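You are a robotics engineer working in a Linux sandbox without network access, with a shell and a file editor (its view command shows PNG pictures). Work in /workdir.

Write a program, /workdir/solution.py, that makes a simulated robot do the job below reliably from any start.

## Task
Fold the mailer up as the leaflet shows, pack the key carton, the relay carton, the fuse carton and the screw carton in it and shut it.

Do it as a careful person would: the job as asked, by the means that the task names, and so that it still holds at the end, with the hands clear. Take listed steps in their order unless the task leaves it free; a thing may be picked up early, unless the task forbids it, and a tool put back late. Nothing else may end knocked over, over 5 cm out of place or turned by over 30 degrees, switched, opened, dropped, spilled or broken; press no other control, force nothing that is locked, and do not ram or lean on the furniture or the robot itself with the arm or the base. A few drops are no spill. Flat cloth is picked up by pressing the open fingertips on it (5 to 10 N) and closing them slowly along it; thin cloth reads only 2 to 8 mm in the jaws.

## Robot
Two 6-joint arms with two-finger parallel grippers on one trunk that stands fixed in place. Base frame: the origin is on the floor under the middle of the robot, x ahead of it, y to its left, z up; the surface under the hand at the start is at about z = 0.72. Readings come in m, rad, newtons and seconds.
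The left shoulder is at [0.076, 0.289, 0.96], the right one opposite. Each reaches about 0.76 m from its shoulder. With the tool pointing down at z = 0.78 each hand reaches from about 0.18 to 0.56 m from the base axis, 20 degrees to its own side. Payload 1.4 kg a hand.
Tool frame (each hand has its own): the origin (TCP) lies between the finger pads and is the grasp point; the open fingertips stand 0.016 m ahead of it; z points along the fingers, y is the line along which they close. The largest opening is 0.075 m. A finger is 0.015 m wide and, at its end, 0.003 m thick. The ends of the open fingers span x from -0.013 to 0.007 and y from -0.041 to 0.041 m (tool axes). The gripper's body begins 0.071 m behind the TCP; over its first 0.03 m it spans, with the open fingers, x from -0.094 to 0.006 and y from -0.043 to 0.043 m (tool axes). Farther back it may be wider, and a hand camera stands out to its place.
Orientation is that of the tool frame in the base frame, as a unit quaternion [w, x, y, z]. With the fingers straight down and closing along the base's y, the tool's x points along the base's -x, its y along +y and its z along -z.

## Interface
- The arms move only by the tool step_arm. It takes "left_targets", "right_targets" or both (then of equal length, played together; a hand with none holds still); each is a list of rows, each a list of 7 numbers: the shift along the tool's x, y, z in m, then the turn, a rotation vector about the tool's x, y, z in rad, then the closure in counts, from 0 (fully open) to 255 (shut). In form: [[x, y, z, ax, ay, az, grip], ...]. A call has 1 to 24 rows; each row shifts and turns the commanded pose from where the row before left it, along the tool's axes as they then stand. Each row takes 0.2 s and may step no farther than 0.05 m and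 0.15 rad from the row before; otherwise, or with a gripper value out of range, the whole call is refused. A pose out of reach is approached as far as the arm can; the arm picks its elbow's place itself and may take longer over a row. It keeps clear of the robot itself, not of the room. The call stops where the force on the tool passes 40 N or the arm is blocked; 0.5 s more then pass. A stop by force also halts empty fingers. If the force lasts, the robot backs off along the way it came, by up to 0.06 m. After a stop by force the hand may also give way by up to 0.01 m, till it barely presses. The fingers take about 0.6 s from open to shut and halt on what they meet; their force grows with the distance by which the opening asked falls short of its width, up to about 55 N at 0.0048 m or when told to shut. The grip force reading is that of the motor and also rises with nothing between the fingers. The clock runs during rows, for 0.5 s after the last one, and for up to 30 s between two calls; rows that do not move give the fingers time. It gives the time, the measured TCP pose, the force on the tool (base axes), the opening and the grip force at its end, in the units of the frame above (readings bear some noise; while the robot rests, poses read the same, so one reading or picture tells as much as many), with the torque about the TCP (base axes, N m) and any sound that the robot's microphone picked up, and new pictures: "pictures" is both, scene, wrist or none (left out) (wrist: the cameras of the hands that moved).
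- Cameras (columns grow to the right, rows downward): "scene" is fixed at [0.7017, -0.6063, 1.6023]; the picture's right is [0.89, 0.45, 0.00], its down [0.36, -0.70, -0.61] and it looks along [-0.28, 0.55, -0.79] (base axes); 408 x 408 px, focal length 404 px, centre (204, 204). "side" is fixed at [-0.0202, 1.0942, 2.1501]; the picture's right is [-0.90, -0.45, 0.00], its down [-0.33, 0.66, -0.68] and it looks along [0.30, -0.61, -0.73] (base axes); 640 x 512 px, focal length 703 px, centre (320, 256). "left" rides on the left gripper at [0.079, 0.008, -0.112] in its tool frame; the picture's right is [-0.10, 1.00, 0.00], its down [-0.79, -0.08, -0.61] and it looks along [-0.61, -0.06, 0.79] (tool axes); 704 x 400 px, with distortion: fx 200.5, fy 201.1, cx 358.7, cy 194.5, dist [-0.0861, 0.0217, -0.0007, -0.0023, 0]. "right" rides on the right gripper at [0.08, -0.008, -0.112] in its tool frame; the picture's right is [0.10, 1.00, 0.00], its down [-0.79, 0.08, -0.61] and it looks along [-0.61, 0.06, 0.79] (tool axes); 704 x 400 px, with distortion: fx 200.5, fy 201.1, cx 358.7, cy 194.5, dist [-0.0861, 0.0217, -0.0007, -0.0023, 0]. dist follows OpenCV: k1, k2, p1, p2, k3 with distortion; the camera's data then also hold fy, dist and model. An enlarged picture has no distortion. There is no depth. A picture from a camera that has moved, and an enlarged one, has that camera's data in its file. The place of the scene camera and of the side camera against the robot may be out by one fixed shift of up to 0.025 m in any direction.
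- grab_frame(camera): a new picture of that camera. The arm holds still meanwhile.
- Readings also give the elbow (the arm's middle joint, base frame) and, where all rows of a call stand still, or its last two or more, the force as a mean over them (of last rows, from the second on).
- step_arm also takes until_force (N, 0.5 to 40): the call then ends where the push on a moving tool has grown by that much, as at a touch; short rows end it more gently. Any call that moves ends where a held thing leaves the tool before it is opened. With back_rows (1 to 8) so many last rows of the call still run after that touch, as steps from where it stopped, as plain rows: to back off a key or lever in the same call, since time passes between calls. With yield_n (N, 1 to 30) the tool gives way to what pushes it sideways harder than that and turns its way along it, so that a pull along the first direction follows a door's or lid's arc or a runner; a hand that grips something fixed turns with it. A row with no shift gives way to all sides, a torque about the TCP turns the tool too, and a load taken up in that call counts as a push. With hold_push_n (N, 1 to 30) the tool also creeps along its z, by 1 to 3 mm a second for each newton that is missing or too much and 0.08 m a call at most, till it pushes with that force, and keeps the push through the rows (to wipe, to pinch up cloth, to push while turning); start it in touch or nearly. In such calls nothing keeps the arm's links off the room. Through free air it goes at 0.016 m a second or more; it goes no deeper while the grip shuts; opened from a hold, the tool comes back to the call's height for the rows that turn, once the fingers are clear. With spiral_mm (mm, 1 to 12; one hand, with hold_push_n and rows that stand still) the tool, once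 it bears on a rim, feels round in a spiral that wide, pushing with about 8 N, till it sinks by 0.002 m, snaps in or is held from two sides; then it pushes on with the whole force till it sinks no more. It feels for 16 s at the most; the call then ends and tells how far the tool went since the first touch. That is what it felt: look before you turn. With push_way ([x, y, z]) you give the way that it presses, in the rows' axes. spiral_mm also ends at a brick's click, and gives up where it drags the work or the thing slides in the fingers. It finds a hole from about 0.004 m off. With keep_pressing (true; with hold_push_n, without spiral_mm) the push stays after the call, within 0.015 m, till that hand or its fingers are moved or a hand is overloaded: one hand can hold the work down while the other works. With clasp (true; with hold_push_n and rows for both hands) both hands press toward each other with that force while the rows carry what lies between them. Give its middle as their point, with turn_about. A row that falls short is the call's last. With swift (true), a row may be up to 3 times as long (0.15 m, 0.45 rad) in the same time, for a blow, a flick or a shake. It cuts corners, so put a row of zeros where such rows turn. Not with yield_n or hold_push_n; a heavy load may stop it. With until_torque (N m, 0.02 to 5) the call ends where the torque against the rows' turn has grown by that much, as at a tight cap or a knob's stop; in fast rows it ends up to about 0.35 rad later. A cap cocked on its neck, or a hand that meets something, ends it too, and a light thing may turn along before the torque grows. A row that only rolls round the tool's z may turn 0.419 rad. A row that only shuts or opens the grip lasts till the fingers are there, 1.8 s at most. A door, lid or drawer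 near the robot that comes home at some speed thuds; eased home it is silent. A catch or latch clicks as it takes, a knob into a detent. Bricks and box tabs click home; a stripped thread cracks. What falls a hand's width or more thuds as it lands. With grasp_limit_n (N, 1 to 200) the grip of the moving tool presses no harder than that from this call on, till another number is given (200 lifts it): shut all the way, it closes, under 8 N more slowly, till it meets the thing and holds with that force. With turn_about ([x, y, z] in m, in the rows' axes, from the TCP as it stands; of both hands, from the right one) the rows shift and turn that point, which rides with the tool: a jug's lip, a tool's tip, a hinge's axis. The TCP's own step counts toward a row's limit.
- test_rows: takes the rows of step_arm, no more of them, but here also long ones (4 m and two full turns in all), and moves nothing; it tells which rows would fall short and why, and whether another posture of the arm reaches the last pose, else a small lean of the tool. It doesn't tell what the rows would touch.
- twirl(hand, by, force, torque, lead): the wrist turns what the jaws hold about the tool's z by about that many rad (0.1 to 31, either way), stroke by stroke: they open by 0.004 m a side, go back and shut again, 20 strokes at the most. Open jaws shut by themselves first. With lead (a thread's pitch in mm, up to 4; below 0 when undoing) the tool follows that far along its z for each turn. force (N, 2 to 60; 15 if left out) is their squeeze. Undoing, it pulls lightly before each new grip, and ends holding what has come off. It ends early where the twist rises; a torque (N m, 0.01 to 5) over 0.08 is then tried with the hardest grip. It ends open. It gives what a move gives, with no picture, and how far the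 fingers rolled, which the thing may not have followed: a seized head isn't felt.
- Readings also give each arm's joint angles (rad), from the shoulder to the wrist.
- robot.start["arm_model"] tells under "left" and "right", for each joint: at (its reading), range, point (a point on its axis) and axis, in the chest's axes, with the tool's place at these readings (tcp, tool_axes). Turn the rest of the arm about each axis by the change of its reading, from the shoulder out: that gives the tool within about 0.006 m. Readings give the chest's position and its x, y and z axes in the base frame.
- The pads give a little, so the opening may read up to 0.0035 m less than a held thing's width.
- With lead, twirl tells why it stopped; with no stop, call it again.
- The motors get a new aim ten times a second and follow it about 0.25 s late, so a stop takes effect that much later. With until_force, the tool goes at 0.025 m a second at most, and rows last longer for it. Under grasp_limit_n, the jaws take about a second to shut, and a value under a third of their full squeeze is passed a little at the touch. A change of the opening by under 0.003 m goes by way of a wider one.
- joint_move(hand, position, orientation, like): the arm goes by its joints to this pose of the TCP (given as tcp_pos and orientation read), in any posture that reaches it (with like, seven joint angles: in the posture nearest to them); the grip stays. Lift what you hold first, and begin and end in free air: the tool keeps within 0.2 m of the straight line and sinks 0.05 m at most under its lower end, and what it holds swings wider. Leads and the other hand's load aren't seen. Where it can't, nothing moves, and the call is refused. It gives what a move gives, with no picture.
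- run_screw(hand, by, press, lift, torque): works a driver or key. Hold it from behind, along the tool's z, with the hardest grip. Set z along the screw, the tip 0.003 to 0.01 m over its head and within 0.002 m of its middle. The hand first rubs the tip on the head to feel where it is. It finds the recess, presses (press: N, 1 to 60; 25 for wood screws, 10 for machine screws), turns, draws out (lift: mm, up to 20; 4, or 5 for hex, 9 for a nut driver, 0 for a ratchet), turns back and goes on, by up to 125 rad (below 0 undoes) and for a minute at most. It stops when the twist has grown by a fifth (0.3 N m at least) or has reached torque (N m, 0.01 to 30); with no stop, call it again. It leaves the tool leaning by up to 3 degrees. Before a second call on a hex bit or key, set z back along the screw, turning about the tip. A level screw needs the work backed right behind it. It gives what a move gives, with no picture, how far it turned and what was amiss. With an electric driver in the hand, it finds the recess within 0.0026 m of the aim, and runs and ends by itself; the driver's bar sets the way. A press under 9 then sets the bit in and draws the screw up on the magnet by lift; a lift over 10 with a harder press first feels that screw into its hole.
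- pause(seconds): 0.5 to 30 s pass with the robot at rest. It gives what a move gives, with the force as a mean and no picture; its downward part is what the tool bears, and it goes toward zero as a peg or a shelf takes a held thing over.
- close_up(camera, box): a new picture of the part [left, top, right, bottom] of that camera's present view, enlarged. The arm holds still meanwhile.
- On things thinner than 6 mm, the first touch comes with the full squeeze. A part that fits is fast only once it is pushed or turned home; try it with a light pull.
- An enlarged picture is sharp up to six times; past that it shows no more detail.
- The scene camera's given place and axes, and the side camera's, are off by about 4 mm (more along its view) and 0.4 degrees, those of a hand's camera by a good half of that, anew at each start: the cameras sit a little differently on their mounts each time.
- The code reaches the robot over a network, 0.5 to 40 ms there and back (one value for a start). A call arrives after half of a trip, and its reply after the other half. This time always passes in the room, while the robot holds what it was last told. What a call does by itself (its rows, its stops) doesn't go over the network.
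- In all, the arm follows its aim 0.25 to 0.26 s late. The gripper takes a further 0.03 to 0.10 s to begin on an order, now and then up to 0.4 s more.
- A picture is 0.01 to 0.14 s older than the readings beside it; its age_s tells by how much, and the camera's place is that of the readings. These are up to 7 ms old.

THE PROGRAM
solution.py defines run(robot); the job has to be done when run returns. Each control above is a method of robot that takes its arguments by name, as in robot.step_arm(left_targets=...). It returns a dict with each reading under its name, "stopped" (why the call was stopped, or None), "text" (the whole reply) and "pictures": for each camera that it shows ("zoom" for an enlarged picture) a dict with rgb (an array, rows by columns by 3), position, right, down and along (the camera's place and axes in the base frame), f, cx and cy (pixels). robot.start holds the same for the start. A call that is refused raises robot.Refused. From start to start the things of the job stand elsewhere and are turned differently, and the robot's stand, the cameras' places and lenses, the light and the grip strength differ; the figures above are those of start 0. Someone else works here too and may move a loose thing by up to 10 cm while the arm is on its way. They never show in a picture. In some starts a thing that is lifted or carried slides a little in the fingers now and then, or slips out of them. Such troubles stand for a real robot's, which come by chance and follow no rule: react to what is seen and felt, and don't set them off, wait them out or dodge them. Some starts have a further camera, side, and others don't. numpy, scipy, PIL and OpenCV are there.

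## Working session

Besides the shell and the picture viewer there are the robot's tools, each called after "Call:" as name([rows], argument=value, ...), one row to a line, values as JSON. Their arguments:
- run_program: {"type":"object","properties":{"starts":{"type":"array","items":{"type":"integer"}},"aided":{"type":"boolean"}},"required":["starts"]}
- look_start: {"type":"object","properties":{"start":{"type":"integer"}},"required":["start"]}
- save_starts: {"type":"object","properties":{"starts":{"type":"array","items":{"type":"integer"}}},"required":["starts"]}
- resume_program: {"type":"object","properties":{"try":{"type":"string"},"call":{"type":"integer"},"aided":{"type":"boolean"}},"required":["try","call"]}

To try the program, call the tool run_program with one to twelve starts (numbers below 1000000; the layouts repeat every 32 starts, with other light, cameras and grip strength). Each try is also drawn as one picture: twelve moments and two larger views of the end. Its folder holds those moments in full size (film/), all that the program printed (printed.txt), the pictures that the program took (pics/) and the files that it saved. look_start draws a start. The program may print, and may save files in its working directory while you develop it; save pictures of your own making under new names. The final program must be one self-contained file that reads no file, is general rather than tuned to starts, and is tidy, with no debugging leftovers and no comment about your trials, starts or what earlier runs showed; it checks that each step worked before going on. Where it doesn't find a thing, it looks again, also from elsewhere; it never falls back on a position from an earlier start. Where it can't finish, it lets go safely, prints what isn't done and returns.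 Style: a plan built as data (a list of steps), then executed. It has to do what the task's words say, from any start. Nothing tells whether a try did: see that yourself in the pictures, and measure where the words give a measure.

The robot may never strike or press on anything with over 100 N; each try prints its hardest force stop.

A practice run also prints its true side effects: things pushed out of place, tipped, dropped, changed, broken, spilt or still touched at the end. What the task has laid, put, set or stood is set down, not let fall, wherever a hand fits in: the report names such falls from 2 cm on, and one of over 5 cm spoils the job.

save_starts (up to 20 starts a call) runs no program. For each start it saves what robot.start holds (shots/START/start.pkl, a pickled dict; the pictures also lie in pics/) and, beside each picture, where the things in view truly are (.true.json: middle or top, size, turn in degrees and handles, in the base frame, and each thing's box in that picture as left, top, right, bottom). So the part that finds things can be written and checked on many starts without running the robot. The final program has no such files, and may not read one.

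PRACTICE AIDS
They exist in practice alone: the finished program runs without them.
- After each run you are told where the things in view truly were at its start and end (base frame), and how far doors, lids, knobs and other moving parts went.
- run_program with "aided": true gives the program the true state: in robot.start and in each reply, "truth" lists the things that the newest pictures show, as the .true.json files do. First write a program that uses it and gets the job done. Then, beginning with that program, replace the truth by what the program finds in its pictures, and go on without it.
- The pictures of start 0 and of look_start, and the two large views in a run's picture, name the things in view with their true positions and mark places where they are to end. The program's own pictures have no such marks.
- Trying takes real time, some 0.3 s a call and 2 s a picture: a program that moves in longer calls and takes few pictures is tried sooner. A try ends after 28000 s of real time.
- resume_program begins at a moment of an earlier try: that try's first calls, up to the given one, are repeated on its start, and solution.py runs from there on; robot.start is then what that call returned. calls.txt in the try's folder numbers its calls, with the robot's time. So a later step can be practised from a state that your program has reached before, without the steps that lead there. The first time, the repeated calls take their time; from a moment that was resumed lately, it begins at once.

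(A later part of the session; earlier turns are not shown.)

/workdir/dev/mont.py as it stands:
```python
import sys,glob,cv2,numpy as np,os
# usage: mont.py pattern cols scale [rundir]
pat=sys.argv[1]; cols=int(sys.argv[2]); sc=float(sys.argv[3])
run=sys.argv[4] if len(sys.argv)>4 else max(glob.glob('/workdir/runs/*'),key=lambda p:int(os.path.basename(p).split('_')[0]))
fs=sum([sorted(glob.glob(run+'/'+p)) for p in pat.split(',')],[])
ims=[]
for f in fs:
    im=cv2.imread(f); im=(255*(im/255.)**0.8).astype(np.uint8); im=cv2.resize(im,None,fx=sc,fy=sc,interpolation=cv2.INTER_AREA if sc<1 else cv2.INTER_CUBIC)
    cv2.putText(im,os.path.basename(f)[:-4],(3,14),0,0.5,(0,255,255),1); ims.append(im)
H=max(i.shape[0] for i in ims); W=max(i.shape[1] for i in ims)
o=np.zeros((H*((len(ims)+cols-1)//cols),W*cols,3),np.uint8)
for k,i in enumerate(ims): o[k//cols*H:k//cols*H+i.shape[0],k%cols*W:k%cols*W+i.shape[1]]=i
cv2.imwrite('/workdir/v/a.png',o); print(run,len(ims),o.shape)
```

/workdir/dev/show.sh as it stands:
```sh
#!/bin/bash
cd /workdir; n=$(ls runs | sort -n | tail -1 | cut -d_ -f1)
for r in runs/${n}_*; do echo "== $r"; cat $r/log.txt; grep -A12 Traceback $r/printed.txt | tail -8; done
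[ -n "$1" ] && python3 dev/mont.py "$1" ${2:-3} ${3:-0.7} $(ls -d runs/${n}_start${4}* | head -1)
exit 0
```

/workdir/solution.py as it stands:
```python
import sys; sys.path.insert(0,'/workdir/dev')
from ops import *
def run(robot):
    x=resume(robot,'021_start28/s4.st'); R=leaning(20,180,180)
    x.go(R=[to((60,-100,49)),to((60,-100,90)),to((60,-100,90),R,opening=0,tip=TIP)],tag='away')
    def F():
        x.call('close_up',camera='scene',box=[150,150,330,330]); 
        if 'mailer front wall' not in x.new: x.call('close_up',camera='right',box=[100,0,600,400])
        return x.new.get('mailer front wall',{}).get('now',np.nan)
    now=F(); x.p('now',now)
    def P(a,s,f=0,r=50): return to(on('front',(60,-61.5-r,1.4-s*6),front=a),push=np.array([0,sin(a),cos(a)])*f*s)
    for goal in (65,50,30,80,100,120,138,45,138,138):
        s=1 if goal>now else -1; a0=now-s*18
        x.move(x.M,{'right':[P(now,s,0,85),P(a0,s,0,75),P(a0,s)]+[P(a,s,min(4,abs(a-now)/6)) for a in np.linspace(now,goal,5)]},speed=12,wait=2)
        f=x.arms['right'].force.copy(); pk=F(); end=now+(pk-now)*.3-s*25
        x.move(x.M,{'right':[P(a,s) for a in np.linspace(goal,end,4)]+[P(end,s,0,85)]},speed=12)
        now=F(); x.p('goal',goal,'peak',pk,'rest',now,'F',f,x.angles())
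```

Call:
resume_program(try="021_start28", call=62, aided=true)

```text
start 28: the program ran to its end; ended at 189 s after 42 calls; force stops 0; side effects: kit box is still touched; picture: runs/026_start28/film.png
truly, at the start (base frame, m): mailer middle [0.373, -0.12, 0.721], turned -91.0 degrees; key carton middle [0.305, 0.154, 0.728], turned -101.0 degrees; mailer inside top [0.377, -0.12, 0.723], turned -91.0 degrees; relay carton middle [0.5, 0.094, 0.73], turned -6.0 degrees; fuse carton middle [0.466, -0.332, 0.728], turned -17.0 degrees; screw carton middle [0.334, -0.416, 0.728], turned -169.0 degrees; mailer left front ear middle [0.283, 0.009, 0.721], turned to -0.0 degrees (shut 90.0, open 0.0); mailer left outer wall middle [0.375, 0.015, 0.721], turned to 0.0 degrees (shut 90.0, open 0.0); mailer left wall top middle [0.376, 0.05, 0.721], turned to 0.0 degrees (shut 90.0, open 0.0); mailer right front ear middle [0.28, -0.246, 0.721], turned to -0.0 degrees (shut 90.0, open 0.0); mailer front wall middle [0.28, -0.119, 0.721], turned to 0.0 degrees (shut 90.0, open 0.0); mailer right outer wall middle [0.371, -0.255, 0.721], turned to 0.0 degrees (shut 90.0, open 0.0); mailer left inner wall middle [0.376, 0.084, 0.721], turned to 0.0 degrees (shut 90.0, open 0.0); mailer right wall top middle [0.371, -0.29, 0.721], turned to 0.0 degrees (shut 90.0, open 0.0); mailer right inner wall middle [0.37, -0.324, 0.721], turned to 0.0 degrees (shut 90.0, open 0.0); mailer right back ear middle [0.463, -0.249, 0.721], turned to 0.0 degrees (shut 90.0, open 0.0)
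truly, at the end (base frame, m): mailer middle [0.375, -0.12, 0.721], turned -91.0 degrees; key carton middle [0.305, 0.154, 0.728], turned -101.0 degrees; mailer inside top [0.379, -0.12, 0.723], turned -91.0 degrees; relay carton middle [0.5, 0.094, 0.73], turned -6.0 degrees; fuse carton middle [0.466, -0.332, 0.728], turned -17.0 degrees; screw carton middle [0.334, -0.416, 0.728], turned -169.0 degrees; mailer left outer wall middle [0.377, 0.015, 0.722], turned to 0.2 degrees (shut 90.0, open 0.0); mailer left back ear middle [0.469, 0.006, 0.722], turned to 0.1 degrees (shut 90.0, open 0.0); mailer right front ear middle [0.301, -0.246, 0.75], turned to -11.8 degrees (shut 90.0, open 0.0); mailer front wall middle [0.308, -0.119, 0.752], turned to 79.8 degrees (shut 90.0, open 0.0); mailer left wall top middle [0.377, 0.05, 0.722], turned to -0.1 degrees (shut 90.0, open 0.0); mailer back wall middle [0.469, -0.121, 0.721], turned to 0.0 degrees (shut 90.0, open 0.0); mailer left front ear middle [0.304, 0.008, 0.75], turned to -11.9 degrees (shut 90.0, open 0.0); mailer left inner wall middle [0.378, 0.084, 0.722], turned to -0.0 degrees (shut 90.0, open 0.0); mailer right outer wall middle [0.374, -0.255, 0.722], turned to 0.1 degrees (shut 90.0, open 0.0); mailer right wall top middle [0.373, -0.29, 0.722], turned to -0.1 degrees (shut 90.0, open 0.0)
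truly, parts that move: mailer left front ear turns from 90 (shut) to 0 (open) degrees: -0 at the start, -12.4 to -0 on the way, -11.9 at the end; mailer left outer wall turns from 90 (shut) to 0 (open) degrees: 0 at the start, 0 to 0.2 on the way, 0.2 at the end; mailer left wall top turns from 90 (shut) to 0 (open) degrees: 0 at the start, -0.1 to 0 on the way, -0.1 at the end; mailer right front ear turns from 90 (shut) to 0 (open) degrees: -0 at the start, -12.3 to -0 on the way, -11.8 at the end; mailer front wall turns from 90 (shut) to 0 (open) degrees: 0 at the start, 0 to 138.9 on the way, 79.8 at the end; mailer right outer wall turns from 90 (shut) to 0 (open) degrees: 0 at the start, 0 to 0.1 on the way, 0.1 at the end; mailer left inner wall turns from 90 (shut) to 0 (open) degrees: 0 at the start, 0 to 0 on the way, -0 at the end; mailer right wall top turns from 90 (shut) to 0 (open) degrees: 0 at the start, -0.1 to 0 on the way, -0.1 at the end
```

```bash
cd /workdir; dev/show.sh
```

```text
== runs/026_start28
away t=121.2 R[60,-100,91] e[0,0,1] F[-1,1,-1] 
now 79.7
goal 65 peak 67.2 rest 67.9 F [3.4 0.1 1.5] F=68 lfe=-12 rfe=-12 M[-2,0,1],1,0
goal 50 peak 64.1 rest 67.5 F [ 2.9 -0.3  2.5] F=68 lfe=-12 rfe=-12 M[-2,0,1],1,0
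goal 30 peak 55.5 rest 64.4 F [4.  0.4 6.4] F=64 lfe=-10 rfe=-10 M[-2,-1,1],1,0
goal 80 peak 93.5 rest 79.8 F [-0.4  0.2  0. ] F=80 lfe=-10 rfe=-10 M[-2,-1,1],1,0
goal 100 peak 109.7 rest 79.8 F [-2.6 -0.8 -0.5] F=80 lfe=-10 rfe=-10 M[-2,-1,1],1,0
goal 120 peak 125.1 rest 79.8 F [-3.4  0.3  1.1] F=80 lfe=-10 rfe=-10 M[-2,-1,1],1,0
goal 138 peak 138.9 rest 79.7 F [-4.   0.9  2.6] F=80 lfe=-12 rfe=-12 M[-2,0,1],1,0
goal 45 peak 59.7 rest 67.5 F [ 3.9 -0.2  2.9] F=68 lfe=-12 rfe=-12 M[-2,-1,1],1,0
goal 138 peak 138.4 rest 79.8 F [-3.4  0.3  2.4] F=80 lfe=-12 rfe=-12 M[-2,-1,1],1,0
goal 138 peak 138.6 rest 79.8 F [-3.2  0.5  2.4] F=80 lfe=-12 rfe=-12 M[-2,-1,1],1,0
```

```bash
cd /workdir; cat runs/020_start28/solution.py runs/021_start28/solution.py; cat runs/020_start28/log.txt
```

```text
import sys; sys.path.insert(0,'/workdir/dev')
from lib import *
def run(robot):
    x=X(robot,'/workdir/runs/018_start28/s2.st')
    for a in x.arms.values(): a.torque=np.zeros(3)
    p=(40,-50); R=lambda t: leaning(t,90,180); D=(0,0,-20)
    x.go(R=to((*p,3),push=(0,0,-5),opening=75),tag='open',wait=3,grasp_limit_n=200)
    x.go(R=to((*p,20),R(1),tip=(1,-39,16)),tag='up')
    x.go(R=[to((*p,8),speed=10),to((*p,2),push=(0,0,-2),speed=3),to((*p,2),push=D)],tag='low')
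    x.go(R=to((*p,2),push=D,opening=0),tag='pinch',wait=1,grasp_limit_n=11)
    x.wz('z00','right')
    for k,a in enumerate((-15,-36)):
        x.go(R=to((*p,2),R(a),push=D,tip=(1,-34,16)),spin=.05,tag=f'roll{a}'); x.wz(f'z0{k+1}','right')
    x.go(R=to((*p,3),push=(0,0,-5),opening=75,tip=(1,-39,16)),tag='open',wait=3,grasp_limit_n=200)
    x.go(R=to((*p,50),R(-10)),tag='up')
    x.go(to((-65,25,40),leaning(32,15,90),opening=0),to((60,-134,40),leaning(12,90,180),tip=(1,37.5,16)),tag='pre')
    x.go([to((-65,25,8),speed=10),to((-65,25,2),push=(0,0,-2),speed=3),to((-65,25,2),push=(0,0,-20))],[to((60,-130,4),speed=8)],tag='hold')
    x.wz('z03','right'); x.save('s3')
    def arc(a,r=63,below=8,f=0): return to((60,-61.5-r*cos(a),r*sin(a)-below),push=(0,f*cos(a),-f*sin(a)))
    x.go(R=[arc(20,f=7,below=16)],speed=5,tag='arc'); x.wz('z04','right')
    x.go(R=[arc(35,f=5,below=18),arc(50,below=18,f=2)],speed=5,tag='arc'); x.wz('z05','right')
    def face(a,r=48): return to((60,-61.5-r*cos(a)-1.4*sin(a),1.4+r*sin(a)-1.4*cos(a)))
    for k,a in enumerate((70,90,120,150,170)):
        x.go(R=[face(b) for b in range(max(a-60,50),a+1,10)],speed=8,tag=f'to{a}'); x.wz(f'z1{k}a','right')
        x.go(R=[face(b,48 if b>40 else 58) for b in range(a,max(a-81,10),-20)],speed=15,tag='back'); x.wz(f'z1{k}b','right')
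    x.call('pause',seconds=30); x.wz('z2','right')
    x.save('s4')
import sys; sys.path.insert(0,'/workdir/dev')
from lib import *
def run(robot):
    x=X(robot,'/workdir/runs/020_start28/s3.st'); x.M=x.M@frame((-1,3,0))
    def arc(a,f=3.5,rad=0):
        P=np.array([-63*cos(a)+2,63*sin(a)-12]) if a<=90 else np.array([-50*cos(a)-1.4*sin(a),1.4+50*sin(a)-1.4*cos(a)])
        return to((60,-61.5+P[0],P[1]),push=(0,f*sin(a)+rad*cos(a),f*cos(a)-rad*sin(a)))
    x.go(R=[arc(15,0,5),arc(25,3,4),arc(35,3,3),arc(45,3.5,2),arc(55),arc(65)],speed=5,tag='arc'); x.wz('z04','right')
    last=65
    for k,a in enumerate((90,120,145,170)):
        x.go(R=[arc(b,4) for b in np.linspace(last,a,7)],speed=8,tag=f'to{a}'); x.wz(f'z1{k}a','right')
        last=max(a-70,30)
        x.go(R=[arc(b,0) for b in np.linspace(a,last,5)],speed=15,tag='back'); x.wz(f'z1{k}b','right')
    x.call('pause',seconds=30); x.wz('z2','right')
    x.save('s4')
open t=38.3 R[42,-61,5] e[2,-11,2] F[-1,-1,6] 
up t=40.0 R[41,-51,20] e[1,-1,0] F[-1,1,-2] 
low t=42.5 R[40,-54,2] e[0,-4,0] F[-1,-1,24] 
pinch t=48.2 R[40,-51,2] e[0,-1,0] F[-1,-1,24] gap68.9 
    z00 F=9 row=1 M[-3,-1,2],1,0
roll-15 t=50.2 R[41,-54,2] e[1,-4,0] F[0,-2,21] gap67.7 
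    z01 F=29 row=1 M[-3,-1,1],1,0
roll-36 t=52.5 R[42,-55,0] e[2,-5,-2] F[-1,-3,20] gap59.1 
    z02 F=43 M[-4,2,1],1,0
open t=54.5 R[42,-60,3] e[2,-10,0] F[0,1,3] 
up t=56.0 R[40,-50,51] e[0,0,1] F[-1,1,0] 
pre t=57.7 L[-65,24,39] e[0,-1,-1] F[-1,-2,2] R[61,-135,42] e[1,-1,2] F[-1,1,-1] 
hold t=60.6 L[-68,24,2] e[-3,-1,0] F[-2,-1,25] R[61,-133,3] e[1,-3,-1] F[0,0,1] 
    z03 F=15 M[-4,3,1],1,0
SAVED s3 call 42
arc t=61.8 R[58,-117,4] e[-2,4,-2] F[1,-7,2] 
    z04 F=14 M[-4,3,1],1,0
arc t=63.9 R[58,-109,28] e[-2,-7,-3] F[0,-2,-3] 
    z05 F=34 M[-4,3,1],1,0
to70 t=65.8 R[63,-103,41] e[3,-24,-5] F[0,-4,-1] 
    z10a F=41 M[-3,4,1],2,0
back t=67.6 R[61,-113,31] e[1,-1,2] F[-1,1,0] 
    z10b F=18 M[-3,4,1],2,0
to90 t=70.5 R[61,-64,49] e[1,-2,-1] F[0,-1,-1] 
    z11a F=18 M[-3,4,1],2,0
back t=72.6 R[61,-113,30] e[1,0,1] F[-1,0,-1] 
    z11b F=18 M[-3,4,1],2,0
to120 t=76.6 R[59,-39,43] e[-1,-1,-1] F[1,-2,1] 
    z12a F=18 M[-3,4,1],2,0
back t=79.1 R[60,-108,38] e[0,-1,0] F[0,1,0] 
    z12b F=18 M[-3,4,1],2,0
to150 t=83.6 R[61,-22,26] e[1,-2,-1] F[1,-1,0] 
    z13a F=18 M[-3,4,1],2,0
back t=86.1 R[61,-81,46] e[1,-2,0] F[0,2,0] 
    z13b F=18 M[-3,4,1],2,0
to170 t=90.3 R[60,-16,10] e[0,-2,-1] F[0,-1,1] 
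    z14a F=18 M[-3,4,1],2,0
back t=92.8 R[60,-64,50] e[0,-1,0] F[0,1,0] 
    z14b F=18 M[-3,4,1],2,0
    z2 F=18 M[-3,4,1],2,0
SAVED s4 call 68
```

```bash
cd /workdir; ls; ls runs | tail -5; wc -l src/* dev/*; cat src/p1_geom.py src/p2_arm.py
```

```text
dev
pics
runs
shots
solution.py
src
start0
v
022_start28
023_start28
024_start28
025_start28
026_start28
     77 src/p1_geom.py
    100 src/p2_arm.py
     76 src/p3_mailer.py
    171 src/p4_see.py
     73 src/p6_rig.py
      0 dev/__pycache__
     36 dev/arm.py
     56 dev/base.py
     10 dev/c1.py
    283 dev/cal.pkl
      3 dev/cal10.pkl
      2 dev/cal27.pkl
     27 dev/calfit.py
     67 dev/chk.py
     37 dev/e1.py
     79 dev/exp.py
     75 dev/exp2.py
     13 dev/fitkp.py
     17 dev/fric.py
     27 dev/geo.py
     26 dev/layouts.py
     77 dev/lib.py
     16 dev/mkcal.py
     70 dev/model.py
     13 dev/mont.py
     29 dev/ops.py
     18 dev/ortho.py
     34 dev/pnp0.py
     52 dev/sets.pkl
      5 dev/show.sh
     13 dev/summ.py
     15 dev/t1.py
     53 dev/t2.py
     12 dev/t3.py
      5 dev/t4.py
     18 dev/t5.py
     13 dev/t6.py
     13 dev/t7.py
     19 dev/t8.py
   1730 total
import cv2
import numpy as np
from scipy.optimize import least_squares
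from scipy.spatial.transform import Rotation

# ---------------------------------------------------------------- geometry

HANDS = ('left', 'right')
BENCH = 720.0


def sin(a):
    return np.sin(np.radians(a))


def cos(a):
    return np.cos(np.radians(a))


def unit(v):
    v = np.asarray(v, float)
    return v / (np.linalg.norm(v, axis=-1, keepdims=True) + 1e-12)


def turn(axis, degrees):
    return Rotation.from_rotvec(unit(axis) * np.radians(degrees)).as_matrix()


def frame(p=(0, 0, 0), R=np.eye(3)):
    T = np.eye(4)
    T[:3, :3], T[:3, 3] = R, p
    return T


def flat_frame(x, y, yaw, z=BENCH):
    return frame((x, y, z), turn((0, 0, 1), yaw))


def yaw_of(T):
    return np.degrees(np.arctan2(T[1, 0], T[0, 0]))


def wrap(a, period=360):
    return (a + period / 2) % period - period / 2


def inv(T):
    return frame(-T[:3, :3].T @ T[:3, 3], T[:3, :3].T)


def apply(T, P):
    return np.asarray(P, float) @ T[:3, :3].T + T[:3, 3]


def twist(v):
    return frame(v[:3], Rotation.from_rotvec(v[3:6]).as_matrix())


def untwist(T):
    return np.r_[T[:3, 3], Rotation.from_matrix(T[:3, :3]).as_rotvec()]


def blend(A, B, t):
    return A @ twist(untwist(inv(A) @ B) * t)


def tool(z, fin):
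    """Orientation with the fingers along z and their fins (the tool's -x) toward `fin`."""
    z = unit(z)
    x = unit(z * (z @ fin) - np.asarray(fin, float))
    return np.column_stack([x, np.cross(z, x), z])


def leaning(tilt, toward, fin):
    """Fingers `tilt` degrees off straight down, tips toward heading `toward`, fins toward heading `fin`."""
    return turn((sin(toward), -cos(toward), 0), tilt) @ tool((0, 0, -1), (cos(fin), sin(fin), 0))

# ---------------------------------------------------------------- arms

JOINTS = [0, 1, 3, 4, 5, 6]
STIFFNESS = np.array([80, 80, 80, 10, 10, 10]) * 1e3      # N mm / rad
FLEX = np.array([.5, .5, 4, 4, 4, 4]) * 1e-6              # rad / N mm, beyond the encoders
DRAG = np.array([4, 13, 8, 6, 8, 6]) * 1e-3               # rad by which friction holds a joint back
LINK_MASS = np.array([1.3, 1, .45, .4, .65])
OPEN = 75.0
TIP = np.array([1., 0, 16])


def read_pose(reply, hand):
    w, x, y, z = reply[hand + '_orientation']
    return frame(np.array(reply[hand + '_tcp_pos']) * 1e3, Rotation.from_quat([x, y, z, w]).as_matrix())


class Arm:
    """One arm: its kinematics, what calibration adds to them, and the command that it holds."""

    def __init__(self, start, hand):
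        model, chest = start['arm_model'][hand], np.array(start['chest position'])
        self.hand, self.side = hand, 1 if hand == 'right' else -1
        self.at, self.range = np.array(model['at'])[JOINTS], np.array(model['range'])[JOINTS]
        self.points, self.axes = (np.array(model['point'])[JOINTS] + chest) * 1e3, unit(np.array(model['axis'])[JOINTS])
        self.home = frame((np.array(model['tcp']) + chest) * 1e3, Rotation.from_matrix(np.array(model['tool_axes']).T).as_matrix())
        self.skew = [np.cross(np.eye(3), a) for a in self.axes]
        self.nominal_mount = frame((79.5, -7.75 * self.side, -111.3),
                                   Rotation.from_euler('xyz', (-37.74, 0, 90 - 5.585 * self.side), degrees=True).as_matrix())
        self.mount, self.offset, self.gain = self.nominal_mount, np.zeros(6), np.zeros(6)
        self.drag, self.bias, self.way = DRAG, np.zeros(6), np.zeros(6)
        self.opening, self.tip = OPEN, TIP
        self.read(start)
        self.restart(start)

    def read(self, reply):
        self.q = np.array(reply[self.hand + '_joint angles'])[JOINTS]
        self.gap = reply[self.hand + '_finger_gap'] * 1e3
        self.force, self.torque = np.array(reply[self.hand + '_force']), np.array(reply[self.hand + '_torque']) * 1e3

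    def restart(self, reply):
        """Take up the command from where the arm stands."""
        self.sent, self.aim, self.goal, self.push = read_pose(reply, self.hand), self.pose(), self.q.copy(), np.zeros(3)

    def chain(self, q):
        R, p, axes, points = np.eye(3), np.zeros(3), [], []
        for d, axis, point, K in zip(q - self.at, self.axes, self.points, self.skew):
            axes.append(R @ axis)
            points.append(R @ point + p)
            R = R @ (np.eye(3) + np.sin(d) * K + (1 - np.cos(d)) * K @ K)
            p = points[-1] - R @ point
        return frame(p, R) @ self.home, np.array(axes), np.array(points)

    def jacobian(self, q):
        T, axes, points = self.chain(q)
        return T, np.vstack([np.cross(axes, T[:3, 3] - points).T, axes.T])

    def gravity(self, q):
        T, A, P = self.chain(q)
        centres = np.array([(P[1] + P[2]) / 2, (P[2] + P[3]) / 2, P[4], P[5], apply(T, (-40, 0, -80))])
        levers = np.array([np.zeros(3)] + [LINK_MASS[j - 1:] @ (centres[j - 1:] - P[j]) for j in range(1, 6)])
        return 9.81 * (A[:, 1] * levers[:, 0] - A[:, 0] * levers[:, 1])

    def error(self, q):
        """By how much the joints truly stand beyond the readings q."""
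        return self.offset + self.gain * (q - self.at) + FLEX * self.gravity(q)

    def pose(self):
        """Where the tool truly is."""
        load = self.jacobian(self.q)[1].T @ np.r_[self.force, self.torque] * (np.linalg.norm(self.force) > 6)
        return self.chain(self.q + self.error(self.q) + FLEX * load / 2)[0]

    def solve(self, T, q):
        """Readings at which the tool is truly at T, and the miss in mm."""
        q = q + self.error(q)
        for _ in range(40):
            A, J = self.jacobian(q)
            e = np.r_[T[:3, 3] - A[:3, 3], Rotation.from_matrix(T[:3, :3] @ A[:3, :3].T).as_rotvec() * 200]
            if np.abs(e).max() < .05:
                break
            J[3:] *= 200
            d = J.T @ np.linalg.solve(J @ J.T + 100 * np.eye(6), e)
            q = q + d * min(1, .5 / np.abs(d).max())
        return q - self.error(q - self.error(q)), np.abs(e).max()

    def room(self, q):
        """How far, in rad, the joints are from their stops and the elbow from straight."""
        return min((q - self.range[:, 0]).min(), (self.range[:, 1] - q).min(), q[2] - .4)

    def reach(self, T):
        q, miss = self.solve(T, self.at)
        return self.room(q) if miss < 1 else -1 - miss / 100

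    def command(self, T, push):
        """The pose to send so that the soft joints bring the tool to T with its tip pushing so."""
        q, _ = self.solve(T, self.goal)
        self.way, self.goal = np.clip(self.way + (q - self.goal) / .002, -1, 1), q
        A, J = self.jacobian(q)
        torque = J.T @ np.r_[push, np.cross(A[:3, :3] @ self.tip, push)]
        return self.chain(q + self.way * self.drag + self.bias + torque * (1 / STIFFNESS + FLEX / 2))[0]
wc: dev/__pycache__: Is a directory
```

```bash
cd /workdir; cat src/p3_mailer.py src/p6_rig.py dev/lib.py dev/ops.py
```

```text
# ---------------------------------------------------------------- the mailer
# Its frame: the origin under the middle of the floor, x to the right, y toward the lid.

CARD = 2.8


def mirrored(outline):
    return [(-x, y) for x, y in outline][::-1]


def make_panels():
    """name: (parent, a point of the crease, its direction, outline on the flat blank)."""
    def whole(half):
        return half + mirrored(half)
    ear = [(100, 64.3), (153, 64.3), (157, 68.3), (157, 106), (133, 119.3), (100, 121.7)]
    panels = {
        'floor': (None, None, None, whole([(103.2, -61.5), (103.2, 61.5)])),
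        'front': ('floor', (0, -61.5), (-1, 0), whole([(0, -114), (7, -117), (10, -124), (100, -124), (100, -61.5)])[1:]),
        'back': ('floor', (0, 61.5), (1, 0), whole([(100, 61.5), (100, 124.4)])),
        'lid': ('back', (0, 124.4), (1, 0), whole([(92.4, 124.4), (92.4, 244.1)])),
        'tuck': ('lid', (0, 244.1), (1, 0), whole([(87.3, 244.1), (87.3, 278), (84.5, 288), (77, 296.5), (65, 300)]))}
    for name, parent, outline in (
            ('front ear', 'front', [(x, -y) for x, y in ear][::-1]),
            ('back ear', 'back', ear),
            ('wing', 'lid', [(92.4, 126.7), (106, 130.4), (119, 138.8), (131, 154), (145.4, 176.5), (145.4, 218), (92.4, 236.6)]),
            ('outer', 'floor', [(103.2, -62.7), (166.4, -62.7), (166.4, 62.7), (103.2, 62.7)]),
            ('top', '{} outer', [(166.4, -58.7), (173.2, -58.4), (173.2, 58.4), (166.4, 58.7)]),
            ('inner', '{} top', [(173.2, -58.4), (233.4, -55.7), (233.4, 55.7), (173.2, 58.4)])):
        for side, hand in zip((-1, 1), HANDS):
            panels[f'{hand} {name}'] = (parent.format(hand), (side * outline[0][0], 0), (0, -side),
                                        outline if side > 0 else mirrored(outline))
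    return panels


PANELS = make_panels()
NAMES = list(PANELS)
SLOTS = [[(x + dx, y + dy) for dx, dy in ((-2.1, -12.7), (-2.1, 12.7), (2.1, 12.7), (2.1, -12.7))]
         for x in (-96.5, 96.5) for y in (-31.8, 31.8)]


def panel_frames(angles):
    """For each panel, the motion from the flat blank to its place with the creases at these angles."""
    frames = {'floor': np.eye(4)}
    for name, (parent, point, way, _) in list(PANELS.items())[1:]:
        a, K, c = angles.get(name, 0), np.array([[0, 0, way[1]], [0, 0, -way[0]], [-way[1], way[0], 0]]), np.array([*point, CARD / 2])
        R = np.eye(3) + sin(a) * K + (1 - cos(a)) * K @ K
        frames[name] = frames[parent] @ frame(c - R @ c, R)
    return frames


def on_crease(name, m):
    for child, (parent, point, way, outline) in list(PANELS.items())[1:]:
        k = 0 if way[1] else 1
        span = [v[1 - k] for v in outline if v[k] == point[k]]
        if name in (child, parent) and abs(m[k] - point[k]) < .01 and min(span) <= m[1 - k] <= max(span):
            return True
    return False


def make_edges(step=4):
    """Points along all outlines: panel, x, y, direction, whether on a crease."""
    rows = []
    for i, name in enumerate(NAMES):
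        for loop in [PANELS[name][3]] + (SLOTS if name == 'floor' else []):
            for a, b in zip(np.array(loop, float), np.roll(loop, -1, 0)):
                n = int(np.linalg.norm(b - a) / step)
                for t in (np.arange(n) + .5) / max(n, 1):
                    m = a + (b - a) * t
                    if abs(m[0]) > 233 and 19 < abs(m[1]) < 44:
                        m[0] = np.copysign(236.3, m[0])
                    rows.append([i, *m, *unit(b - a), on_crease(name, m)])
    return np.array(rows)


EDGES = make_edges()

# ---------------------------------------------------------------- moving


class Trouble(Exception):
    """A step cannot be done."""


def to(p=None, R=None, push=(0, 0, 0), opening=None, tip=None, speed=None):
    """A waypoint: where the tool's point `tip` goes, the tool's orientation, its push in N and the opening."""
    return dict(p=p, R=R, push=np.array(push, float), opening=opening, tip=tip, speed=speed)


def rows_between(A, B, opening):
    v = untwist(inv(A) @ B)
    n = int(max(np.linalg.norm(v[:3]) / 49, np.linalg.norm(v[3:]) / .148)) + 1
    grip = int(round(255 * (1 - opening / OPEN)))
    return [[*map(float, Rotation.from_rotvec(-v[3:] * i / n).apply(v[:3] / n / 1e3)), *map(float, v[3:] / n), grip] for i in range(n)]


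class Rig:
    """The robot: both arms, moved along waypoints, and its cameras."""

    def __init__(self, robot):
        self.robot = robot
        self.arms = {h: Arm(robot.start, h) for h in HANDS}
        self.clicks, self.lags = 0, []

    def call(self, control, **arguments):
        reply = getattr(self.robot, control)(**arguments)
        if 'left_tcp_pos' in reply:
            for arm in self.arms.values():
                arm.read(reply)
        return reply

    def views(self, reply):
        return [View(picture, self.arms.get(name)) for name, picture in reply['pictures'].items()]

    def look(self, *cameras):
        return [self.views(self.call('grab_frame', camera=c))[0] for c in cameras]

    def rows(self, arm, path, place, speed, spin):
        rows = []
        for point in path:
            arm.tip = arm.tip if point['tip'] is None else np.array(point['tip'], float)
            arm.opening = arm.opening if point['opening'] is None else point['opening']
            A, push = arm.aim @ frame(arm.tip), place[:3, :3] @ point['push']
            B = frame(A[:3, 3] if point['p'] is None else apply(place, point['p']),
                      A[:3, :3] if point['R'] is None else place[:3, :3] @ point['R'])
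            v = untwist(inv(A) @ B)
            n = int(max(np.linalg.norm(v[:3]) / (point['speed'] or speed), np.linalg.norm(v[3:]) / spin,
                        np.linalg.norm(push - arm.push) / 4) * .999) + 1
            for t in np.arange(1, n + 1) / n:
                arm.aim = blend(A, B, t) @ frame(-arm.tip)
                command = arm.command(arm.aim, arm.push + (push - arm.push) * t)
                rows += rows_between(arm.sent, command, arm.opening)
                arm.sent = command
            arm.push = push
        return rows

    def move(self, place, paths, speed=35, spin=.13, wait=1, **options):
        """Play waypoints, given per hand in the frame `place`. Tells whether they ran to their end."""
        rows = {h: self.rows(self.arms[h], p if isinstance(p, list) else [p], place, speed, spin) for h, p in paths.items()}
        n = max(map(len, rows.values())) + wait
        for r in rows.values():
            r += [[0] * 6 + r[-1][6:]] * (n - len(r))
        for i in range(0, n, 24):
            reply = self.call('step_arm', **{h + '_targets': r[i:i + 24] for h, r in rows.items()}, **options)
            if reply['stopped'] or 'out of reach' in reply['text']:
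                for h in rows:
                    self.arms[h].restart(reply)
                return False
        return True

import sys,glob,pickle,time,json
for _f in sorted(glob.glob('/workdir/src/p*.py')): exec(compile(open(_f).read(),_f,'exec'),globals())
np.set_printoptions(precision=2, suppress=True, linewidth=200)
def load(s): return pickle.load(open(f'/workdir/shots/{s}/start.pkl','rb'))
def truth(s):
    th={}
    for f in glob.glob(f'/workdir/shots/{s}/pics/*.true.json'):
        for t in json.load(open(f))['things']: th[t['name']]=t
    return th
def grid(ims,cols,name='/workdir/v/a.png',sc=1):
    H=max(i.shape[0] for i in ims); W=max(i.shape[1] for i in ims); o=np.zeros((H*((len(ims)+cols-1)//cols),W*cols,3),np.uint8)
    for k,i in enumerate(ims): o[k//cols*H:k//cols*H+i.shape[0],k%cols*W:k%cols*W+i.shape[1]]=i
    if sc!=1: o=cv2.resize(o,None,fx=sc,fy=sc,interpolation=cv2.INTER_AREA)
    cv2.imwrite(name,o[:,:,::-1])
def short(n):
    S={'mailer front wall':'F','mailer back wall':'B','mailer lid':'lid','mailer tuck flap':'tuck'}
    return S.get(n) or ''.join(w[0] for w in n.split()[1:])
def ints(v): return '['+','.join(str(int(round(x))) for x in v)+']'
class X(Rig):
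    def __init__(s,robot,state=None):
        s.full=open('full.txt','w'); s.out=open('log.txt','w'); s.robot=robot
        if state:
            s.__dict__.update(pickle.load(open(state,'rb'))); return
        s.calls=0; s.th={}; s.new={}; Rig.__init__(s,robot); s.note(robot.start)
        s.cams={k:View(v) for k,v in robot.start['pictures'].items() if k not in HANDS}
        s.start=[n for n in range(32) if np.abs(np.array(truth(n)['mailer']['centre'])-s.th['mailer']['centre']).max()<.0015][0] if s.th else None
    def p(s,*a): print(*a,file=s.out,flush=True)
    def note(s,r):
        s.full.write(r['text']+'\n\n'); s.full.flush(); s.r=r
        if r.get('truth'): s.new={t['name']:t for t in r['truth']}; s.th.update(s.new)
    def call(s,c,**k):
        s.calls+=1; r=Rig.call(s,c,**k); s.note(r); return r
    def save(s,name):
        pickle.dump({k:v for k,v in s.__dict__.items() if k not in('full','out','robot','r')},open(name+'.st','wb')); s.p('SAVED',name,'call',s.calls)
    def calib(s):
        st=s.robot.start; V=[View(p,s.arms.get(n)) for n,p in st['pictures'].items()]; M,_=find_blank(V); sights=[]
        def add(V,M):
            for v in V:
                if v.arm:
                    T,info,n=fit_flat(v,find_blank([v],M)[0])
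                    if n>100: sights.append((v,T,info))
                    else: s.p('few',n)
        add(V,M); M,e=calibrate(s.arms,sights,M); c=flat_frame(np.clip(M[0,3],350,400),np.clip(M[1,3],-120,0),0)
        for a in s.arms.values(): a.restart(st)
        for dx,dy,z,tilt,tow,fin in((-20,150,130,0,0,90),(50,160,100,25,20,120),(-30,140,70,10,45,45),(10,150,70,30,90,10)):
            ok=s.move(c,{h:to((dx,-a.side*dy,z),leaning(tilt,tow*a.side,fin*a.side)) for h,a in s.arms.items()},wait=2)
            if not ok: s.p('calib move failed',s.r['text'][:300])
            add(s.look(*HANDS),M)
        M,e=calibrate(s.arms,sights,M); s.M=M; m=s.th['mailer']
        s.p('cal',round(e,2),ints(M[:2,3]-np.array(m['centre'][:2])*1e3),round(yaw_of(M)-m['yaw'],1),*[f"off{ints(a.offset*1e3)} g{ints(a.gain*1e3)}" for a in s.arms.values()])
        for a in s.arms.values(): a.aim=a.pose()
        pickle.dump(sights,open('sights.pkl','wb'))
    def tip(s,h,T=None):
        a=s.arms[h]; return apply(inv(s.M)@(a.pose() if T is None else T),a.tip)
    def go(s,L=None,R=None,tag='',**k):
        P={h:p for h,p in zip(HANDS,(L,R)) if p is not None}; ok=s.move(s.M,P,**k); r=s.r; o=f"{tag} t={r['t']} "
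        for h in P:
            a=s.arms[h]; o+=f"{h[0].upper()}{ints(s.tip(h))} e{ints(s.tip(h)-s.tip(h,a.aim))} F{ints(s.M[:3,:3].T@a.force)} "
            if a.room(a.goal)<.03: o+=f'!!room{a.goal} '
            if abs(a.gap-a.opening)>1.5: o+=f"gap{a.gap:.1f} "
        if r['stopped']: o+='STOP '+r['stopped'][11:90]
        extra=[l for l in r['text'].split('\n') if not l.startswith(('left_','right_','t:','chest','stopped')) and 'joints allow' not in l]
        if extra: o+=' | '+' '.join(extra)[:300]
        s.p(o); return ok
    def angles(s):
        o=' '.join(f"{short(n)}={t['now']:.0f}" for n,t in sorted(s.new.items()) if 'now' in t and abs(t['now'])>0.6)
        if 'mailer' in s.new:
            m=s.new['mailer']; o+=f" M{ints(apply(inv(s.M),np.array(m['centre'])*1e3))},{m['yaw']-yaw_of(s.M):.0f},{m['tilt']}"
        return o
    def wz(s,name,h,box=(200,40,520,280)):
        r=s.call('close_up',camera=h,box=list(box)); cv2.imwrite(name+'.png',r['pictures']['zoom']['rgb'][:,:,::-1]); s.p('   ',name,s.angles())
    def pic(s,name,h):
        v=s.look(h)[0]; cv2.imwrite(name+'.png',v.rgb[:,:,::-1]); s.p('   ',name,s.angles()); pickle.dump((v,s.M,s.new,{k:(a.pose(),a.gap) for k,a in s.arms.items()}),open(name+'.view','wb')); return v
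    def zoom(s,name,p=(0,0,30),half=60,cam='scene'):
        c=s.cams[cam]; u=c.project(apply(inv(c.pose)@s.M,p)); s.wz(name,cam,[int(u[0]-half),int(u[1]-half),int(u[0]+half),int(u[1]+half)])
    def setM(s):
        m=s.th['mailer']; s.M=flat_frame(*np.array(m['centre'][:2])*1e3,m['yaw'])
from lib import *
def G(x,h,path,**k): return x.go(**{'L' if h=='left' else 'R':path},**k)
def pinch_lift(x,h,p,out,R0,tx=1,end=-25,tag='',pic=None):
    """p: near finger; out: heading from near finger to the free edge"""
    R=lambda t: turn((-sin(out),cos(out),0),t)@R0
    sy=np.sign(R0[:2,1]@[cos(out),sin(out)]); t=(tx,-39*sy,16)
    G(x,h,to((*p,40),R(3),opening=75,tip=t),tag=tag+'pre')
    G(x,h,[to((*p,8),speed=10),to((*p,2),push=(0,0,-2),speed=3),to((*p,2),push=(0,0,-2))],tag='low')
    G(x,h,to((*p,2),push=(0,0,-20)),speed=4,tag='press',wait=2)
    G(x,h,to((*p,2),push=(0,0,-20),opening=0),tag='pinch',wait=1,grasp_limit_n=11)
    t=(tx,-36.5*sy,16)
    G(x,h,to((*p,2),R(-3),push=(0,0,-20),tip=t),spin=.008,tag='roll')
    G(x,h,to((*p,2),R(end),push=(0,0,-20),tip=t),spin=.04,tag='roll')
    if pic: x.wz(pic+'a',h)
    G(x,h,to((*p,3),push=(0,0,-10),opening=75),tag='open',wait=3,grasp_limit_n=200)
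    G(x,h,to((*p,50)),tag='up')
    if pic: x.wz(pic+'b',h)
def hold(x,h,p,R,f=20,tip=TIP):
    G(x,h,[to((*p,90),R,opening=0,tip=tip),to((*p,15),speed=20),to((*p,2),push=(0,0,-2),speed=4),to((*p,2),push=(0,0,-2)),to((*p,2),push=(0,0,-f))],tag='hold',wait=2)
def on(panel,p,**ang): return apply(panel_frames({k.replace('_',' '):v for k,v in ang.items()})[panel],p)
def resume(robot,f):
    x=X(robot,'/workdir/runs/'+f)
    for a in x.arms.values():
        if not hasattr(a,'torque'): a.torque=np.zeros(3)
    return x
N=leaning(0,0,90)
def ori(side,front=0,hd=0): return turn((0,0,1),hd)@turn((0,1,0),side)@turn((1,0,0),front)@N
def retruth(x,off=(-4,0),dyaw=1):
    m=x.th['mailer']; x.M=flat_frame(*np.array(m['centre'][:2])*1e3,m['yaw']-dyaw)@flat_frame(-off[0],-off[1],0,0)
```

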